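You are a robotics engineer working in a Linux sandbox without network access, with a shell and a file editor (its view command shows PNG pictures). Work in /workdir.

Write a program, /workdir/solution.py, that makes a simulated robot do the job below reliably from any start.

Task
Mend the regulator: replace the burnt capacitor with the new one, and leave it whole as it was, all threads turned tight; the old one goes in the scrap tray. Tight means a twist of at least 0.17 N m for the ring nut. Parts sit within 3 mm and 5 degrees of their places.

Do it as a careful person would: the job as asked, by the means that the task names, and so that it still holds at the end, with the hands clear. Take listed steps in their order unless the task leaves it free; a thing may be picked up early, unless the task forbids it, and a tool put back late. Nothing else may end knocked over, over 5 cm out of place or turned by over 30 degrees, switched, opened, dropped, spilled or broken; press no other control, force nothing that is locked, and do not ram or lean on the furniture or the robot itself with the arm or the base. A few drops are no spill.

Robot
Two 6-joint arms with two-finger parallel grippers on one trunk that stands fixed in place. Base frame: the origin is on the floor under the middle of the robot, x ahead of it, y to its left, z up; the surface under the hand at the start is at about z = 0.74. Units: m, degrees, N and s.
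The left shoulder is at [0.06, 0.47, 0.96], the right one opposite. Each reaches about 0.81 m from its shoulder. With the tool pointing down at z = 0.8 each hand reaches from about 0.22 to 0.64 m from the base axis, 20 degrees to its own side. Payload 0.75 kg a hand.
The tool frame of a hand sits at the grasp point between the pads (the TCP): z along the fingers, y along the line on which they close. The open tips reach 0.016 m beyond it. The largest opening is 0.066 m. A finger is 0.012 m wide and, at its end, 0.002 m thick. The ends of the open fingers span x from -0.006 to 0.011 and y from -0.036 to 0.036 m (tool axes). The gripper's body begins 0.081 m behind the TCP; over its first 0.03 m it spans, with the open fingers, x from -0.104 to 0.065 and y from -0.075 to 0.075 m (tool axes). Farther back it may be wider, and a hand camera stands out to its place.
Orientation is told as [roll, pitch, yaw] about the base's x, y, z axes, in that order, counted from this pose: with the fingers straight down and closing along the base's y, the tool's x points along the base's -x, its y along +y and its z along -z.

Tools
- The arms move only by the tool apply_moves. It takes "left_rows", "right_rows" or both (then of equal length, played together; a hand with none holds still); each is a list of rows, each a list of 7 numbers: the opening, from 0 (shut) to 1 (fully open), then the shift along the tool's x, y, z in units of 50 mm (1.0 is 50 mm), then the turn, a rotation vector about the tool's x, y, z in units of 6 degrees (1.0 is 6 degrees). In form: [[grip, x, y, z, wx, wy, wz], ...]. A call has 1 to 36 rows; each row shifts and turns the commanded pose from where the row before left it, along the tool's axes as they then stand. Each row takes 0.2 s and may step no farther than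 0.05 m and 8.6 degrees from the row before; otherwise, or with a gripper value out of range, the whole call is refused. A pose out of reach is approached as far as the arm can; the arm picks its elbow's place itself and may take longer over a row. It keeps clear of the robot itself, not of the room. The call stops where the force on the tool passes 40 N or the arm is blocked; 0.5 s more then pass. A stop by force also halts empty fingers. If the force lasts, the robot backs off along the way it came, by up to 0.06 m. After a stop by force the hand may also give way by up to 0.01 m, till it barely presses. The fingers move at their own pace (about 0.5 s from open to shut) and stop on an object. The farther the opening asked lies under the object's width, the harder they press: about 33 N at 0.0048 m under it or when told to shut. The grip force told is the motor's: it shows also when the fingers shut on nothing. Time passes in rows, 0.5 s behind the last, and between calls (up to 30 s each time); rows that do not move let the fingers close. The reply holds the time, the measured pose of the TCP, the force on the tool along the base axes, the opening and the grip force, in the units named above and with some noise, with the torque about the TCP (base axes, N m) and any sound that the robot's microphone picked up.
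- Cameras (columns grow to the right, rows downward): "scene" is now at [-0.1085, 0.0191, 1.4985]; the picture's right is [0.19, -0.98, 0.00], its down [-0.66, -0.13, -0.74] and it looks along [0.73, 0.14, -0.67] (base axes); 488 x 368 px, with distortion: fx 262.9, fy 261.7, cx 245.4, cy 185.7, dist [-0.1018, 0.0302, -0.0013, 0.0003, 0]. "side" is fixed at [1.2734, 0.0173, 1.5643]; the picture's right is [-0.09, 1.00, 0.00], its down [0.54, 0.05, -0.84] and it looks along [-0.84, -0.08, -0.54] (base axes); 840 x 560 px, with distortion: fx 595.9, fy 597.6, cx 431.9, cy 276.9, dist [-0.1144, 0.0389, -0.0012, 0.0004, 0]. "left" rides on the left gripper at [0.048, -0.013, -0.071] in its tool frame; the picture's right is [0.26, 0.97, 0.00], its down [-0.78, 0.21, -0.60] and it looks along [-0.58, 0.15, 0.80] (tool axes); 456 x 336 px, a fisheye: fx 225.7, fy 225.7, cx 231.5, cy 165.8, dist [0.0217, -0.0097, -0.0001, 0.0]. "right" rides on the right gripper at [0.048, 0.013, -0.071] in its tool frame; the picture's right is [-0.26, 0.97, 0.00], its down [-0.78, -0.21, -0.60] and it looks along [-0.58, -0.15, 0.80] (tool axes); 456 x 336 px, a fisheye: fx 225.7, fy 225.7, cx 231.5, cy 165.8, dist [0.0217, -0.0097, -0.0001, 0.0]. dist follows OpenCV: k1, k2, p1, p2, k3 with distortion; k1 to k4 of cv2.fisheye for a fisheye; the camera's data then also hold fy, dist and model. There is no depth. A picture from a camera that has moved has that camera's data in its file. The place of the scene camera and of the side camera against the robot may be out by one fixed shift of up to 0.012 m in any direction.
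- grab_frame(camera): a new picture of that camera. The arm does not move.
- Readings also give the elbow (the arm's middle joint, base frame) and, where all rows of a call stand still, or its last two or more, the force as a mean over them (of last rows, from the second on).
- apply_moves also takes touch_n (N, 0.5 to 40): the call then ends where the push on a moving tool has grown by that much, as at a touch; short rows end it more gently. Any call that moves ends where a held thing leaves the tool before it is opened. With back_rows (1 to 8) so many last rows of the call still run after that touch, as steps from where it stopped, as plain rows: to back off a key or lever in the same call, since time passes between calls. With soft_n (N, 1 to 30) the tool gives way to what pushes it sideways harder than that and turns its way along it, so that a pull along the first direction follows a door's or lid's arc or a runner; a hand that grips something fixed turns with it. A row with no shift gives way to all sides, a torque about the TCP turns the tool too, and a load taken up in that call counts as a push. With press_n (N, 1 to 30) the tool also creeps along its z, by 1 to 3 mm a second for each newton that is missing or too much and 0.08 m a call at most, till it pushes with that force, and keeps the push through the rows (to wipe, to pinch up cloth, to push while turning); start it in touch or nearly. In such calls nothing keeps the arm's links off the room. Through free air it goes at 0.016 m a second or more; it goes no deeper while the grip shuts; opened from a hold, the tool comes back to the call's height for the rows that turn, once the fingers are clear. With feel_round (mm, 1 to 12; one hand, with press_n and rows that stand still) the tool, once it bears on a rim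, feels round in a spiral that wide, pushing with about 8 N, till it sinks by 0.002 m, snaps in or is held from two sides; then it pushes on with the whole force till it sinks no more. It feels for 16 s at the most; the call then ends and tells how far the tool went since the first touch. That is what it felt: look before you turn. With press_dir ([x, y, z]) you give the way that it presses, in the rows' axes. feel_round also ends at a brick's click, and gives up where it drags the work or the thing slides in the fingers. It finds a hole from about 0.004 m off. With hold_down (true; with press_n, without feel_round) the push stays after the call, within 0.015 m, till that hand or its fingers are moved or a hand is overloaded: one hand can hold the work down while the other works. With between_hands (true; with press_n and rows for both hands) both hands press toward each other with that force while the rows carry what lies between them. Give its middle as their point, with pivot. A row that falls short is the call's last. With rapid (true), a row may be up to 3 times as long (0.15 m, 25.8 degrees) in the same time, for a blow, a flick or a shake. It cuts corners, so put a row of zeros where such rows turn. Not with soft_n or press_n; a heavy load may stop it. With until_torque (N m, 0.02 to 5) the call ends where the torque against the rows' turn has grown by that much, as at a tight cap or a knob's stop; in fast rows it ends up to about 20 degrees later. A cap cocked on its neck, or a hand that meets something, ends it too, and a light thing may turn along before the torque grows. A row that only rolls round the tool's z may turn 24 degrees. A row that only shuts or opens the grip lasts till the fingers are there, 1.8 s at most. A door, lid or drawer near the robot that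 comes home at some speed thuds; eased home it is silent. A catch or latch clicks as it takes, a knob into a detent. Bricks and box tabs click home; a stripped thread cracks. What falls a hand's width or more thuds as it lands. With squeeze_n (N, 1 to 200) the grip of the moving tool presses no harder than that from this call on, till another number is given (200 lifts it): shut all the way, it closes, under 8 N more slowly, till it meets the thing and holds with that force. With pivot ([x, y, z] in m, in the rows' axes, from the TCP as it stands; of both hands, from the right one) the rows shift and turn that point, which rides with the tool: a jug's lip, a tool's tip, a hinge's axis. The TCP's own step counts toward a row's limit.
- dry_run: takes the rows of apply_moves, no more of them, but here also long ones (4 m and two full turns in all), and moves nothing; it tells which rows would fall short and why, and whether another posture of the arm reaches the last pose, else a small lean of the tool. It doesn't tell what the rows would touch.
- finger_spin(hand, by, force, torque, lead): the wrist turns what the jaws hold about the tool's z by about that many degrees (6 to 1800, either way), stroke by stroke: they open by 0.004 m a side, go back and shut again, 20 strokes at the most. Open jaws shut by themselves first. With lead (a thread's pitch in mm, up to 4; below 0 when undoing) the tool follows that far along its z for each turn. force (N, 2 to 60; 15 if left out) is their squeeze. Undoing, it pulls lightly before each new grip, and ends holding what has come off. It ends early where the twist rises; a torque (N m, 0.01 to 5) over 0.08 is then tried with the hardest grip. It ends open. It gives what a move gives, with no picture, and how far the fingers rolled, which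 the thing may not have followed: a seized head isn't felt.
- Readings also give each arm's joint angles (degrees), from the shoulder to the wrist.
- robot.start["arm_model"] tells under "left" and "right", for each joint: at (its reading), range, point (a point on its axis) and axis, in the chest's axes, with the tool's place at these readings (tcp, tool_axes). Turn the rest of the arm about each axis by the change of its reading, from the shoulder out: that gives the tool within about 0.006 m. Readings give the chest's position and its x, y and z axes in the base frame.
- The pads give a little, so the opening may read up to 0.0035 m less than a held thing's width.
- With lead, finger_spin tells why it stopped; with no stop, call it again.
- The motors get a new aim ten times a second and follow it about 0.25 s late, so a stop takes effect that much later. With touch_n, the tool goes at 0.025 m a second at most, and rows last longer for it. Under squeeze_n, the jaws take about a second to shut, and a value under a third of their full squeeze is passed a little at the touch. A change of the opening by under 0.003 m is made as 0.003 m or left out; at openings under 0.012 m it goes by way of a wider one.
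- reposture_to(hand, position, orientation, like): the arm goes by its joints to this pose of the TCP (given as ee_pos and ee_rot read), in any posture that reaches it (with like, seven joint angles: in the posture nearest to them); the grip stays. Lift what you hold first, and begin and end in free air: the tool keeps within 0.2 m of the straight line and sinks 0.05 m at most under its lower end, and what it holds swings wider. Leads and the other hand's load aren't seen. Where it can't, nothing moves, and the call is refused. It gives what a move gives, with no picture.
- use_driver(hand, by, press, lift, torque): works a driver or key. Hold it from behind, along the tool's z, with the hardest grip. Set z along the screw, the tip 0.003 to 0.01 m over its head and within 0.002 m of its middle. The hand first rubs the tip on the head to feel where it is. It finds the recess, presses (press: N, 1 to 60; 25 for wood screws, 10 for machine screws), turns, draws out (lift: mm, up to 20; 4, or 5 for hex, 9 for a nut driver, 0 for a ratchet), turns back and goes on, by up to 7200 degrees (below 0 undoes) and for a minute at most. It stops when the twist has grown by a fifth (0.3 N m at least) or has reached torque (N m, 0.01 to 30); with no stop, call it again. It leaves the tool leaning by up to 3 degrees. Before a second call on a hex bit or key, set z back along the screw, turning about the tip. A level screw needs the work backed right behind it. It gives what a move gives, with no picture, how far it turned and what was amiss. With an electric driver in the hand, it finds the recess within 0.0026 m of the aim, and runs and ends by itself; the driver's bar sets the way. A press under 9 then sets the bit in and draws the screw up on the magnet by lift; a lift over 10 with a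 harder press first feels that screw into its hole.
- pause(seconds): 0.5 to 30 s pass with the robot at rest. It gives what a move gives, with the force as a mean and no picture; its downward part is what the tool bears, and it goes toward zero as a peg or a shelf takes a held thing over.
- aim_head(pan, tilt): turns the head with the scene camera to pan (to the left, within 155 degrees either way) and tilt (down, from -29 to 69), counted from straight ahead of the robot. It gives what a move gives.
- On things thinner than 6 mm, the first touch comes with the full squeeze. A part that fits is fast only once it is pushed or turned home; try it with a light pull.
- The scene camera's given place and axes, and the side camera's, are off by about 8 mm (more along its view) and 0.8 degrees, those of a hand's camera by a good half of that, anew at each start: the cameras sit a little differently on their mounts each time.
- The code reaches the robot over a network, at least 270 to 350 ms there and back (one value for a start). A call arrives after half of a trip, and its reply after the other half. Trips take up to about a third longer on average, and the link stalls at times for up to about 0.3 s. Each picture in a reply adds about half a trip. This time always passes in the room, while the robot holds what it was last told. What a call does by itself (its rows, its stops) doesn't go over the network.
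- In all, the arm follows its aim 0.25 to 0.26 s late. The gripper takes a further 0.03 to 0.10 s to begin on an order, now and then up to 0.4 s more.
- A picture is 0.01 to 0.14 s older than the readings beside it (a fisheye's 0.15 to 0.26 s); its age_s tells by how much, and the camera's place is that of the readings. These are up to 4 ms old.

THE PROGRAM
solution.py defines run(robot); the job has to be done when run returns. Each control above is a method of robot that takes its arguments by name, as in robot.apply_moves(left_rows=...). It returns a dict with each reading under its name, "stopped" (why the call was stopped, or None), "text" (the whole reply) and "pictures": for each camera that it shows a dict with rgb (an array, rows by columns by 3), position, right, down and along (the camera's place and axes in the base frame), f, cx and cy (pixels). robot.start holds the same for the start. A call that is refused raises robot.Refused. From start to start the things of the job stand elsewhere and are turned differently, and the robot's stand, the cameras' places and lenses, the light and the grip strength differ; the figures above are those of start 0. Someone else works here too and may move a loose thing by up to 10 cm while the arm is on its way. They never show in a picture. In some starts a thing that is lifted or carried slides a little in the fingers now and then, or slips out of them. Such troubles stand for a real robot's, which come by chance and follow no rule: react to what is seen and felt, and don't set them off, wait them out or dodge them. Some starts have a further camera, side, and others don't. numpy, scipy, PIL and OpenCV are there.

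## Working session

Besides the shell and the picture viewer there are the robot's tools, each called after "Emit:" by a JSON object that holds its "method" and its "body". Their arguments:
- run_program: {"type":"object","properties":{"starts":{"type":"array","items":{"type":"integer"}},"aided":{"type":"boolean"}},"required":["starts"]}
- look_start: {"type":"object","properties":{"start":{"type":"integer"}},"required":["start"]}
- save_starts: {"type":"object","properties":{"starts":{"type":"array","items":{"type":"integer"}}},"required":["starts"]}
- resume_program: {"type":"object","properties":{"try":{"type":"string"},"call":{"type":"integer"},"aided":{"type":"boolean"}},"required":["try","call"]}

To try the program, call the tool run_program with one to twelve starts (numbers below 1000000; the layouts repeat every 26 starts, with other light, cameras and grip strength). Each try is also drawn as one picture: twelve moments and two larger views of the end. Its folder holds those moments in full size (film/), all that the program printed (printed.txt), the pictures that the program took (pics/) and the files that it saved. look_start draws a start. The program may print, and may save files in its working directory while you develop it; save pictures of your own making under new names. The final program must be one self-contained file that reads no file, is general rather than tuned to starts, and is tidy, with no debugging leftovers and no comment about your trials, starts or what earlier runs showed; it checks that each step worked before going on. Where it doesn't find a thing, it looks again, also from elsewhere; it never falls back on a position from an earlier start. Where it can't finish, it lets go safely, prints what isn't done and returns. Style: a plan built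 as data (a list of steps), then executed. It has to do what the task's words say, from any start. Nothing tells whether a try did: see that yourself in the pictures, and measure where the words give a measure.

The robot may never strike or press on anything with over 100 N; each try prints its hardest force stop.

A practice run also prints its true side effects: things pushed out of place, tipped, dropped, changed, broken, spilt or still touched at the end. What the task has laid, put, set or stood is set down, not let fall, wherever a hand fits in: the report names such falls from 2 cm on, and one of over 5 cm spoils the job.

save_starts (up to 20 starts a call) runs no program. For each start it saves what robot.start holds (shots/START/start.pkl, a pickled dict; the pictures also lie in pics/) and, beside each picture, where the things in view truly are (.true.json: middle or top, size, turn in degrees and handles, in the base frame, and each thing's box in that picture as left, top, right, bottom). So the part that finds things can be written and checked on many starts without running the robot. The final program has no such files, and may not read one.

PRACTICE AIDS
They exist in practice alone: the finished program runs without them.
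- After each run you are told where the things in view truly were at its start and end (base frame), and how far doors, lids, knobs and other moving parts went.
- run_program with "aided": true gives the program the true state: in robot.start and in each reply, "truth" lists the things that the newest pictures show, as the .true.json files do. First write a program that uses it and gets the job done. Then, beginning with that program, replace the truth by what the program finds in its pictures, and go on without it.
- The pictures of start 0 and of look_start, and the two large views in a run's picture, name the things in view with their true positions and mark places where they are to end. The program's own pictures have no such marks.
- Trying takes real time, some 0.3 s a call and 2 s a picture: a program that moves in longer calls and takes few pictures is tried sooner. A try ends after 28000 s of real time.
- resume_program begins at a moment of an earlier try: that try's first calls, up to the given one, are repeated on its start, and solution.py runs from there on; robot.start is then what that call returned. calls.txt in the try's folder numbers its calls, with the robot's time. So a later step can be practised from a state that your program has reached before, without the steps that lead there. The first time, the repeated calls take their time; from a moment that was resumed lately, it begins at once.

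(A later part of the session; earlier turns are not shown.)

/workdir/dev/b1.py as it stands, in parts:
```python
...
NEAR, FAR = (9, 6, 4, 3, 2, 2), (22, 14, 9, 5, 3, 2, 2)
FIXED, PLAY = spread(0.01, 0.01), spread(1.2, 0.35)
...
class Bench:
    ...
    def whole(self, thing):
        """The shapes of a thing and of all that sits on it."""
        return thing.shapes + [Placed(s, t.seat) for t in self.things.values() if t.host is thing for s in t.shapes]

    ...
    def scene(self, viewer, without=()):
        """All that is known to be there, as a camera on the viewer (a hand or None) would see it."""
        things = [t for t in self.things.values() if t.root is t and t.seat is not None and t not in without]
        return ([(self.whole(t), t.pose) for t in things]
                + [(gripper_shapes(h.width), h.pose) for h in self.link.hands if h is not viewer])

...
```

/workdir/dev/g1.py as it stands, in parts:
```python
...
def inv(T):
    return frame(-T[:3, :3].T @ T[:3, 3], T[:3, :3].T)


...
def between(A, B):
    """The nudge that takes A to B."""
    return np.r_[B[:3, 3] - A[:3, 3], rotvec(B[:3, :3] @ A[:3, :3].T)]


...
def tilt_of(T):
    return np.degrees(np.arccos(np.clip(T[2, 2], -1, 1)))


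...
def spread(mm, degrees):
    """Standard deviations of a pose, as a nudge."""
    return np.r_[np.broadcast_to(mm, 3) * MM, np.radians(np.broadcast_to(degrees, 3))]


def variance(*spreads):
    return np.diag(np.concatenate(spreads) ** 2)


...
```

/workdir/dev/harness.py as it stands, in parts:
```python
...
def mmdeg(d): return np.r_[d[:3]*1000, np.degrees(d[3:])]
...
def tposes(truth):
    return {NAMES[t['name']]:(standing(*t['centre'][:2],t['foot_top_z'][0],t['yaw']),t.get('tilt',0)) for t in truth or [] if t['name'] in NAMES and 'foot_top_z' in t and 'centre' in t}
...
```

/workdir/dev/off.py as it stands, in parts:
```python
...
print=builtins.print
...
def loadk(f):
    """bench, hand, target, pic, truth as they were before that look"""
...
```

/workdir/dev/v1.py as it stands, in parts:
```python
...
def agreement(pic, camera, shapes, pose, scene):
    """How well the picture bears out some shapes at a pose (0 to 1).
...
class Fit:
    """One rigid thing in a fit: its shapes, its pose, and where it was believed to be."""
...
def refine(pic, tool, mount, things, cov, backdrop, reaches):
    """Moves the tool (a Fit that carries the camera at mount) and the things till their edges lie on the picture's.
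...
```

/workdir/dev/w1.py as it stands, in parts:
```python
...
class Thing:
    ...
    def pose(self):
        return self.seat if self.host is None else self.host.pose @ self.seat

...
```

```bash
cd /workdir/dev; cat > t39.py <<'E'
exec(open('/workdir/dev/off.py').read())
import glob,re,sys
def variants(b,hand,pic):
    thing=b.held(hand); shapes,back=b.whole(thing),inv(hand.pose)
    backdrop=[(s,back@pose) for s,pose in b.scene(hand,[thing])]; out=[]
    for mm,deg,reaches in ((0.7,0.3,NEAR),(1.5,2,NEAR),(5,0.3,FAR),(5,10,FAR)):
        fit=Fit(shapes,thing.seat)
        refine(pic,Fit(None,np.eye(4)),hand.mount,[fit],variance(FIXED,spread((mm,0.3,mm),(0.3,deg,0.1))),backdrop,reaches)
        d=mmdeg(between(thing.seat,fit.pose))
        out.append(f"{agreement(pic,hand.mount,shapes,fit.pose,backdrop+[(shapes,fit.pose)]):.2f} {d[0]:5.1f}{d[2]:5.1f}{d[4]:5.1f} t{tilt_of(hand.pose@fit.pose):4.1f}")
    return ' | '.join(out)
for f in sorted(glob.glob('../runs/031_*/k_*.pkl')):
    d=pickle.load(open(f,'rb'))
    held=[n for n,(h,s,r) in d[4].items() if h==d[1]]
    if not held or held[0] not in sys.argv[1:]: continue
    b,hand,target,pic,tp=loadk(f); tr=tposes(d[6]).get(held[0])
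    print(f[12:-4],held[0][:5],d[1][0],'tt',tr and tr[1],variants(b,hand,pic))
E
python t39.py 'new capacitor' | awk 'NR<=75'; python t39.py knob | head -30
```

```text
start12/k_257 new c l tt 1 0.52  -0.2 -0.0  0.1 t 0.5 | 0.52  -0.1  0.2  0.6 t 0.4 | 0.54  -1.2  1.8  0.0 t 0.5 | 0.52  -0.2  0.5  0.8 t 0.5
start12/k_259 new c l tt 1 0.38   0.0 -0.0 -0.0 t 0.3 | 0.39  -0.1 -0.2 -0.3 t 0.3 | 0.53  -0.8  5.2  0.1 t 0.4 | 0.39  -0.5 -0.2 -0.9 t 0.8
start13/k_270 new c r tt 0 0.70   0.1  0.3 -0.0 t 0.2 | 0.75  -0.3  0.7 -0.5 t 0.4 | 0.77  -0.4  1.5 -0.0 t 0.2 | 0.57  -1.1  0.6 -2.0 t 1.9
start13/k_272 new c r tt 0 0.71  -0.0  0.1 -0.0 t 0.1 | 0.71  -0.2  0.3 -0.2 t 0.3 | 0.70  -0.2  0.6 -0.0 t 0.1 | 0.48  -0.7  0.0 -1.3 t 1.4
start14/k_272 new c l tt 1 0.49   0.3  0.6  0.0 t 0.2 | 0.54   0.4  1.3  0.8 t 0.6 | 0.47  -0.3  2.1  0.1 t 0.2 | 0.53   0.3  1.6  1.0 t 0.8
start14/k_274 new c l tt 1 0.39  -0.0  0.0  0.0 t 0.1 | 0.39   0.1  0.2  0.5 t 0.5 | 0.33   0.8 -2.3 -0.0 t 0.1 | 0.48  -3.5 -1.6 -9.5 t 9.5
start14/k_288 new c l tt 8 0.41   0.2 -0.1 -0.1 t 0.3 | 0.50   0.1 -1.6 -1.5 t 1.8 | 0.49   1.1 -2.8 -0.0 t 0.3 | 0.60   2.5 -4.2  1.9 t 1.7
start14/k_290 new c l tt 9 0.36   0.1 -0.1  0.0 t 0.1 | 0.38   0.3 -0.3  0.1 t 0.1 | 0.48   0.6 -1.1 -0.0 t 0.1 | 0.65   3.4  2.1  9.5 t 9.5
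start15/k_271 new c l tt 178 0.38   0.3  0.0 -0.0 t 0.5 | 0.65   1.5  1.4  2.9 t 2.5 | 0.51  -1.1  4.8 -0.0 t 0.5 | 0.66   1.7  1.4  3.4 t 3.0
start15/k_273 new c l tt 179 0.42  -0.2 -0.0  0.0 t 0.4 | 0.49  -1.1 -1.1 -1.8 t 1.8 | 0.33  -0.3  3.0 -0.0 t 0.4 | 0.56  -1.7 -1.7 -3.7 t 3.6
start15/k_283 new c l tt 179 0.36   0.2  0.1 -0.0 t 0.4 | 0.43   0.5  0.6  0.4 t 0.2 | 0.44  -1.3  5.7 -0.0 t 0.4 | 0.43  -1.4 -1.8 -4.8 t 5.2
start15/k_285 new c l tt 179 0.43   0.1  0.0  0.1 t 0.4 | 0.51   0.6  0.5  1.5 t 1.8 | 0.43  -0.5  2.6 -0.0 t 0.3 | 0.53   0.8  0.7  2.0 t 2.4
start15/k_299 new c l tt 179 0.44   0.1 -0.0  0.0 t 0.4 | 0.46   0.4  0.0  0.5 t 0.6 | 0.40   1.6  3.5 -0.0 t 0.4 | 0.46   0.5  0.1  0.9 t 0.9
start15/k_301 new c l tt 180 0.43  -0.1 -0.1  0.0 t 0.5 | 0.53   2.2  1.6  2.3 t 2.2 | 0.40   0.8  3.6  0.0 t 0.5 | 0.43   0.3  0.1  0.8 t 0.8
start15/k_311 new c l tt 179 0.40   0.1 -0.1  0.1 t 0.3 | 0.44  -0.8 -0.8  1.0 t 1.0 | 0.40   0.3 -0.5  0.1 t 0.3 | 0.45  -0.8 -1.1  0.7 t 0.7
start15/k_313 new c l tt 180 0.66  -0.0 -0.0  0.0 t 0.3 | 0.66  -0.0 -0.1 -0.0 t 0.3 | 0.66  -0.0 -0.1 -0.0 t 0.3 | 0.41  -0.4 -0.4 -1.0 t 0.8
start15/k_325 new c l tt 179 0.68   0.1 -0.1  0.0 t 0.2 | 0.67   0.2 -0.3  0.0 t 0.1 | 0.67   0.2 -0.4 -0.0 t 0.2 | 0.67   0.0 -0.5 -0.4 t 0.5
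start15/k_327 new c l tt 179 0.65   0.0  0.0 -0.0 t 0.6 | 0.65  -0.0 -0.0 -0.1 t 0.5 | 0.65   0.0  0.0 -0.0 t 0.6 | 0.65  -0.1 -0.1 -0.4 t 0.4
start15/k_338 new c l tt 180 0.65   0.0 -0.1  0.0 t 0.4 | 0.64   0.0 -0.1 -0.0 t 0.5 | 0.64   0.1 -0.1 -0.0 t 0.4 | 0.64  -0.2 -0.4 -0.6 t 1.0
start15/k_340 new c l tt 179 0.65   0.0  0.0 -0.0 t 0.3 | 0.65  -0.0 -0.0 -0.1 t 0.3 | 0.65   0.0  0.0 -0.0 t 0.3 | 0.49  -0.8 -0.9 -2.2 t 2.3
start16/k_269 new c r tt 0 0.70   0.4  0.7 -0.1 t 0.3 | 0.71  -0.1  0.9 -0.7 t 0.5 | 0.68  -0.1  1.6 -0.0 t 0.3 | 0.73  -0.9  0.7 -2.0 t 1.8
start16/k_271 new c r tt 0 0.54  -0.2 -0.4  0.0 t 0.4 | 0.64   0.2 -1.0  0.7 t 0.3 | 0.57   0.6 -2.4  0.0 t 0.4 | 0.59   1.1 -1.8  1.4 t 1.0
start17/k_266 new c r tt 0 0.31   0.2  0.2 -0.0 t 0.4 | 0.34   0.1  0.5 -0.1 t 0.4 | 0.38   1.1  1.2  0.0 t 0.3 | 0.45  -1.0 -1.7 -5.2 t 5.5
start17/k_268 new c r tt 6 0.32   0.4  0.3 -0.0 t 0.2 | 0.32   0.6  0.6  0.4 t 0.6 | 0.41   4.4  0.3 -0.0 t 0.2 | 0.48   2.7  2.4 -2.4 t 2.3
start17/k_279 new c r tt 34 0.29  -0.8 -0.5  0.0 t 0.1 | 0.32  -0.9 -0.5  0.6 t 0.6 | 0.30  -1.2 -0.3  0.0 t 0.0 | 0.51  -1.6 -0.5  7.7 t 7.7
start17/k_281 new c r tt 26 0.45  -0.3 -0.1 -0.0 t 0.3 | 0.34  -0.3  0.3  0.2 t 0.2 | 0.44  -0.7  0.4 -0.0 t 0.4 | 0.45   1.9 -3.3  2.7 t 2.4
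start17/k_294 new c r tt 58 0.27   0.1 -0.1 -0.0 t 0.3 | 0.28   0.1 -0.3 -0.5 t 0.8 | 0.39   3.3 -5.2 -0.0 t 0.3 | 0.39   3.4 -5.4  0.0 t 0.3
start17/k_296 new c r tt 58 0.25  -0.4 -0.3  0.1 t 0.2 | 0.28  -0.4 -0.4  0.6 t 0.6 | 0.28  -2.7 -1.1  0.0 t 0.2 | 0.41  -1.5 -0.3  2.7 t 2.7
start17/k_310 new c r tt 62 0.38  -0.4 -0.2  0.0 t 0.2 | 0.38  -0.4 -0.0  0.3 t 0.5 | 0.37  -1.1  0.7  0.0 t 0.2 | 0.37  -1.0  0.8  0.1 t 0.3
start17/k_312 new c r tt 61 0.42  -0.0  0.0 -0.0 t 0.2 | 0.42  -0.0  0.1 -0.0 t 0.2 | 0.42   0.6 -0.9  0.0 t 0.2 | 0.42   0.7 -0.8  0.2 t 0.2
start17/k_323 new c r tt 66 0.05  -0.1 -0.0  0.0 t 0.0 | 0.54   1.3  0.5 -1.1 t 1.1 | 0.55   1.9  0.6 -0.0 t 0.1 | 0.54   1.7  0.1 -0.8 t 0.8
start17/k_325 new c r tt 67 0.19   0.0  0.0 -0.0 t 0.2 | 0.40  -0.8 -0.7  1.0 t 0.8 | 0.37  -0.6 -1.9  0.0 t 0.2 | 0.39   0.1 -1.2  1.7 t 1.6
start17/k_339 new c r tt 69 0.39   0.6  0.4 -0.1 t 0.3 | 0.39   0.5  0.3 -0.4 t 0.7 | 0.40   0.8  0.3  0.0 t 0.3 | 0.40   1.3  0.8  1.2 t 1.0
start17/k_341 new c r tt 69 0.38  -0.8 -0.5  0.1 t 0.1 | 0.42  -0.5 -0.4  0.6 t 0.5 | 0.38  -0.7 -0.8  0.0 t 0.2 | 0.42  -0.1 -0.6  1.1 t 1.0
start17/k_355 new c r tt 77 0.37  -0.8 -0.6  0.1 t 0.3 | 0.37  -0.5 -0.6  0.7 t 0.9 | 0.35  -0.1 -1.8  0.0 t 0.2 | 0.33   0.4 -1.3  1.2 t 1.5
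start17/k_357 new c r tt 76 0.43   0.3  0.2 -0.0 t 0.2 | 0.43   0.2  0.2 -0.3 t 0.3 | 0.43   0.3  0.3 -0.0 t 0.2 | 0.43   0.1  0.2 -0.4 t 0.3
start18/k_264 new c r tt 1 0.51   1.1  0.5 -0.1 t 0.5 | 0.48   1.1  0.5 -0.2 t 0.5 | 0.57   3.8 -1.1  0.0 t 0.4 | 0.66   1.9 -1.2 -0.2 t 0.5
start18/k_266 new c r tt 1 0.65   0.0  0.0 -0.0 t 0.5 | 0.56  -0.4 -0.3 -0.9 t 0.8 | 0.50  -1.4  5.3  0.1 t 0.5 | 0.60  -0.9 -0.6 -2.3 t 2.2
start19/k_260 new c r tt 0 0.74   0.3  0.4 -0.0 t 0.4 | 0.73  -0.1  0.5 -0.4 t 0.5 | 0.76   0.0  1.0 -0.0 t 0.4 | 0.61  -1.1 -0.1 -2.8 t 2.7
start19/k_262 new c r tt 0 0.66  -0.1  0.1 -0.0 t 0.3 | 0.67  -0.2  0.3 -0.2 t 0.5 | 0.68  -0.4  0.8 -0.0 t 0.3 | 0.67  -0.7  0.2 -1.0 t 1.2
start20/k_260 new c r tt 179 0.37  -0.7 -0.1  0.1 t 0.3 | 0.39  -0.7  0.5  0.8 t 0.9 | 0.40  -1.5  1.7  0.0 t 0.2 | 0.49  -3.6 -2.6 -8.1 t 8.1
start20/k_262 new c r tt 173 0.53   0.0  0.2 -0.0 t 0.3 | 0.52  -0.0  0.4  0.1 t 0.3 | 0.53  -0.2  0.6  0.0 t 0.3 | 0.55  -1.7 -2.8 -7.1 t 7.3
start20/k_271 new c r tt 173 0.39   0.3  0.0 -0.0 t 0.7 | 0.38   0.4 -0.2 -0.0 t 0.7 | 0.38   0.5 -0.4  0.0 t 0.7 | 0.45   2.3  1.2  5.6 t 5.0
start20/k_273 new c r tt 172 0.53   0.0 -0.0  0.0 t 0.0 | 0.54   0.1 -0.1  0.1 t 0.1 | 0.53   0.1 -0.2  0.0 t 0.0 | 0.62  -1.1 -8.2-10.8 t10.9
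start20/k_288 new c r tt 160 0.37   0.1 -0.0  0.0 t 0.5 | 0.44   0.6 -0.6  0.8 t 0.3 | 0.47   1.1 -2.9  0.0 t 0.5 | 0.47   3.2 -0.7  6.6 t 6.1
start20/k_290 new c r tt 161 0.36  -0.3 -0.1  0.0 t 0.1 | 0.40  -0.9  0.2  0.8 t 0.9 | 0.38  -2.3  3.1  0.0 t 0.1 | 0.68  -1.8 -7.6 -8.8 t 8.7
start20/k_303 new c r tt 153 0.40   1.0  0.3 -0.1 t 0.6 | 0.39   0.9  0.2 -0.6 t 1.1 | 0.36  -0.1  3.6 -0.0 t 0.5 | 0.66   3.1  6.5 10.6 t10.1
start20/k_305 new c r tt 164 0.58   0.1  0.3  0.1 t 0.8 | 0.59   0.7  0.6  1.8 t 1.6 | 0.48  -1.0  2.7  0.0 t 0.8 | 0.62   1.2  0.1  2.8 t 2.5
start20/k_318 new c r tt 158 0.44  -0.2 -0.0  0.0 t 0.5 | 0.44  -0.1 -0.1  0.0 t 0.5 | 0.43  -0.2 -0.1 -0.0 t 0.5 | 0.44  -0.2 -0.2 -0.2 t 0.5
start20/k_320 new c r tt 158 0.44  -1.0 -0.6  0.0 t 0.1 | 0.45  -1.1 -0.6  0.0 t 0.1 | 0.45  -1.1 -0.6 -0.0 t 0.2 | 0.43  -1.6  0.0 -0.5 t 0.7
start20/k_334 new c r tt 155 0.36   0.9  0.3 -0.1 t 0.4 | 0.38   0.9  0.1 -0.4 t 0.7 | 0.37   1.2 -0.1 -0.0 t 0.3 | 0.47   3.2 -1.5  3.2 t 2.9
start20/k_336 new c r tt 157 0.37  -0.9 -0.5  0.0 t 0.4 | 0.46  -0.5 -1.5 -1.8 t 1.7 | 0.37  -1.0 -0.6  0.0 t 0.3 | 0.58   0.2 -3.2 -4.5 t 4.4
start21/k_253 new c r tt 5 0.52   0.1 -0.0  0.0 t 0.4 | 0.53   0.2 -0.2  0.1 t 0.3 | 0.78  -1.7  4.8 -0.0 t 0.4 | 0.53  -2.8  3.8 -2.9 t 3.3
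start21/k_255 new c r tt 4 0.45  -0.0 -0.0  0.0 t 0.1 | 0.44   0.1 -0.2  0.2 t 0.0 | 0.64  -1.6  5.0 -0.0 t 0.2 | 0.45  -2.7  3.7 -3.0 t 3.2
start5/k_270 new c l tt 179 0.54  -0.8 -0.5  0.1 t 0.4 | 0.49  -0.7 -0.4  1.0 t 0.7 | 0.58  -1.9  1.3  0.0 t 0.5 | 0.54   0.2 -1.5  2.6 t 2.2
start5/k_272 new c l tt 179 0.61  -0.1  0.0  0.0 t 0.1 | 0.61  -0.2  0.1 -0.1 t 0.2 | 0.66  -0.7  1.1 -0.0 t 0.1 | 0.48  -0.9  0.5 -0.9 t 1.0
start5/k_286 new c l tt 180 0.31   0.2  0.1  0.0 t 0.0 | 0.43   0.4  0.0  0.3 t 0.3 | 0.46  -0.4  3.9  0.1 t 0.1 | 0.36   0.7 -1.1 -0.1 t 0.2
start5/k_288 new c l tt 179 0.64  -0.0 -0.0  0.0 t 0.2 | 0.64  -0.1 -0.1 -0.0 t 0.2 | 0.63  -0.2  0.1 -0.0 t 0.2 | 0.43  -0.4 -0.2 -0.7 t 0.8
start5/k_297 new c l tt 179 0.57   0.0 -0.1  0.0 t 0.4 | 0.57   0.1 -0.2  0.0 t 0.4 | 0.56   0.1 -0.3 -0.0 t 0.3 | 0.36  -0.4 -0.9 -1.4 t 1.3
start5/k_299 new c l tt 179 0.63   0.0 -0.0 -0.0 t 0.9 | 0.62   0.0 -0.1 -0.1 t 0.9 | 0.63   0.0 -0.0 -0.0 t 0.8 | 0.63   0.0 -0.1 -0.0 t 0.9
start5/k_313 new c l tt 175 0.57  -0.1 -0.3  0.0 t 0.2 | 0.57   0.2 -0.7  0.3 t 0.2 | 0.59   0.4 -1.3  0.0 t 0.2 | 0.59   0.5 -1.2  0.4 t 0.2
start5/k_315 new c l tt 175 0.56   0.1 -0.2  0.0 t 0.3 | 0.57   0.0 -0.3  0.2 t 0.4 | 0.58   0.3 -0.7  0.0 t 0.3 | 0.58   0.1 -0.5  0.1 t 0.3
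start5/k_325 new c l tt 160 0.34  -0.9 -0.5  0.1 t 0.2 | 0.47  -0.5 -0.9  1.0 t 1.1 | 0.52  -0.3 -2.4  0.0 t 0.1 | 0.50   0.2 -1.6  1.5 t 1.6
start5/k_327 new c l tt 161 0.47  -0.4 -0.2  0.0 t 0.4 | 0.51  -0.2 -0.4  0.4 t 0.6 | 0.46   0.0 -1.3  0.0 t 0.4 | 0.47   0.3 -0.9  1.0 t 1.0
start5/k_341 new c l tt 160 0.54   0.5  0.2 -0.1 t 0.4 | 0.54   0.6 -0.1 -0.3 t 0.2 | 0.47   0.9 -0.4 -0.0 t 0.4 | 0.54   0.8 -0.6 -0.4 t 0.1
start5/k_343 new c l tt 160 0.36  -0.1 -0.0  0.0 t 0.0 | 0.32  -0.3  0.3 -0.0 t 0.1 | 0.57   0.9 -4.0  0.0 t 0.0 | 0.57   1.7 -3.3  2.0 t 1.9
start9/k_268 new c r tt 1 0.54  -0.3 -0.1  0.1 t 0.6 | 0.53  -0.3  0.0  0.4 t 0.4 | 0.45   4.4 -3.8 -0.0 t 0.6 | 0.54  -0.4  0.2  0.4 t 0.4
start9/k_270 new c r tt 1 0.53  -0.1  0.0  0.0 t 0.8 | 0.53  -0.2  0.1 -0.0 t 0.8 | 0.53  -0.2  0.2 -0.0 t 0.8 | 0.53  -0.3  0.3 -0.2 t 0.9
start12/k_046 knob r tt 0 0.72   0.3  0.0  0.0 t 0.4 | 0.72   0.5 -0.1  0.6 t 1.0 | 0.72   0.4 -0.1  0.0 t 0.4 | 0.71   0.7 -0.2  1.4 t 1.7
start12/k_460 knob r tt 0 0.83   0.4 -0.6  0.0 t 0.4 | 0.88   1.1 -1.2  1.2 t 0.8 | 0.86   1.1 -1.5  0.1 t 0.3 | 0.88   1.4 -1.4  1.9 t 1.5
start12/k_462 knob r tt 2 0.83   0.1 -0.1  0.0 t 0.4 | 0.85   0.3 -0.2  0.7 t 0.4 | 0.84   0.1 -0.2  0.0 t 0.4 | 0.85   0.4 -0.3  1.2 t 0.9
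start13/k_050 knob r tt 0 0.69   0.2  0.0  0.0 t 0.2 | 0.68   0.5  0.0  1.3 t 1.5 | 0.69   0.3 -0.0  0.1 t 0.3 | 0.69   0.7  0.0  2.2 t 2.4
start13/k_772 knob r tt 0 0.77  -0.3 -0.8  0.1 t 0.3 | 0.81   0.0 -1.0  1.1 t 0.6 | 0.79  -0.0 -1.3  0.1 t 0.4 | 0.82   0.2 -1.2  1.7 t 1.2
start13/k_774 knob r tt 1 0.73   0.1 -0.1  0.0 t 0.3 | 0.72   0.2 -0.1  0.5 t 0.4 | 0.73   0.1 -0.2  0.0 t 0.3 | 0.72   0.4 -0.2  1.0 t 0.8
start14/k_045 knob r tt 1 0.74   0.3 -0.2  0.0 t 0.7 | 0.75   0.7 -0.4  1.3 t 2.0 | 0.74   0.5 -0.4  0.1 t 0.8 | 0.75   0.9 -0.4  2.0 t 2.6
start14/k_503 knob r tt 1 0.79   0.3 -0.6  0.0 t 0.5 | 0.86   0.8 -1.0  1.0 t 0.6 | 0.84   0.7 -1.1  0.1 t 0.5 | 0.87   1.0 -1.1  1.8 t 1.3
start14/k_505 knob r tt 1 0.81   0.1 -0.1  0.0 t 0.4 | 0.80   0.2 -0.1  0.4 t 0.0 | 0.81   0.1 -0.2  0.0 t 0.4 | 0.80   0.2 -0.2  0.5 t 0.1
start15/k_044 knob r tt 1 0.75   0.2 -0.0  0.0 t 0.8 | 0.75   0.5 -0.1  1.2 t 1.9 | 0.74   0.3 -0.2  0.0 t 0.8 | 0.75   0.7 -0.1  2.1 t 2.9
start16/k_044 knob r tt 0 0.78   0.2  0.0  0.1 t 0.2 | 0.81   0.5  0.0  1.6 t 1.7 | 0.76   0.2  0.0  0.1 t 0.2 | 0.81   0.6  0.0  2.4 t 2.5
start16/k_483 knob r tt 0 0.75   0.2 -0.6  0.1 t 0.4 | 0.81   0.6 -0.8  1.6 t 1.2 | 0.75   0.5 -1.2  0.1 t 0.4 | 0.81   0.9 -0.9  2.5 t 2.1
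start16/k_485 knob r tt 1 0.79   0.0 -0.0  0.0 t 0.1 | 0.79   0.1 -0.1  0.5 t 0.5 | 0.80   0.1 -0.1  0.0 t 0.1 | 0.79   0.2 -0.0  0.8 t 0.8
start17/k_045 knob r tt 1 0.74   0.3  0.2  0.0 t 1.1 | 0.76   0.4  0.2  0.7 t 1.8 | 0.74   0.3  0.2  0.0 t 1.1 | 0.75   0.5  0.3  1.1 t 2.2
start18/k_044 knob r tt 0 0.80   0.1 -0.3  0.1 t 0.4 | 0.83   0.5 -0.5  1.1 t 1.4 | 0.80   0.4 -0.7  0.1 t 0.4 | 0.83   0.7 -0.5  2.0 t 2.3
start18/k_687 knob r tt 0 0.76   1.2  0.1 -0.0 t 0.1 | 0.81   1.8 -0.5  0.7 t 0.8 | 0.82   1.9 -0.7  0.0 t 0.2 | 0.81   2.2 -0.7  1.4 t 1.5
start18/k_689 knob r tt 1 0.82   0.1 -0.1  0.0 t 0.4 | 0.83   0.3 -0.3  0.6 t 0.3 | 0.84   0.2 -0.3  0.0 t 0.4 | 0.84   0.4 -0.3  0.8 t 0.5
start19/k_040 knob r tt 0 0.77   0.4 -0.2  0.0 t 0.4 | 0.81   0.7 -0.4  0.9 t 0.6 | 0.79   0.6 -0.5  0.0 t 0.4 | 0.81   1.0 -0.5  1.7 t 1.4
start19/k_473 knob r tt 1 0.77  -0.0 -0.6  0.0 t 0.6 | 0.80   0.4 -0.8  0.9 t 0.2 | 0.79   0.2 -0.9  0.1 t 0.6 | 0.83   0.7 -1.0  1.8 t 1.1
start19/k_475 knob r tt 1 0.84   0.1 -0.1  0.0 t 0.5 | 0.85   0.2 -0.2  0.5 t 0.4 | 0.84   0.2 -0.2  0.0 t 0.5 | 0.85   0.3 -0.2  0.8 t 0.6
start20/k_048 knob r tt 1 0.77   0.6 -0.0 -0.0 t 0.7 | 0.76   1.1 -0.5  0.7 t 1.3 | 0.76   1.2 -0.9  0.0 t 0.7 | 0.75   1.5 -0.8  1.8 t 2.3
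start21/k_038 knob r tt 1 0.76   0.3  0.1  0.0 t 1.1 | 0.75   0.4  0.2  1.1 t 2.0 | 0.75   0.3  0.1  0.1 t 1.1 | 0.75   0.5  0.2  1.5 t 2.5
start21/k_723 knob r tt 0 0.77   1.2  0.1 -0.0 t 0.1 | 0.85   1.9 -0.5  1.0 t 0.9 | 0.84   2.0 -0.9  0.1 t 0.1 | 0.86   2.2 -0.7  1.9 t 1.8
start21/k_725 knob r tt 1 0.69   0.0 -0.1  0.0 t 0.0 | 0.68   0.1 -0.1  0.4 t 0.4 | 0.71   0.1 -0.1  0.0 t 0.0 | 0.69   0.1 -0.1  0.6 t 0.5
start5/k_039 knob r tt 1 0.77   0.6  0.2  0.0 t 0.8 | 0.76   1.0  0.0  0.8 t 1.6 | 0.77   0.8 -0.0  0.0 t 0.8 | 0.75   1.3 -0.1  1.8 t 2.6
start9/k_050 knob r tt 0 0.72   0.1  0.2  0.0 t 0.1 | 0.72   0.2  0.3  0.6 t 0.6 | 0.73  -0.0  0.4  0.0 t 0.1 | 0.71   0.5  0.3  1.9 t 1.8
start9/k_475 knob r tt 1 0.69   0.2 -0.4 -0.0 t 0.7 | 0.72   0.6 -0.9  0.7 t 0.4 | 0.72   0.5 -1.1  0.0 t 0.7 | 0.76   0.9 -1.0  1.8 t 1.4
start9/k_477 knob r tt 1 0.70   0.0 -0.0  0.0 t 0.5 | 0.70   0.2 -0.1  0.5 t 0.3 | 0.70   0.1 -0.1  0.0 t 0.5 | 0.69   0.4 -0.2  1.3 t 0.9
```

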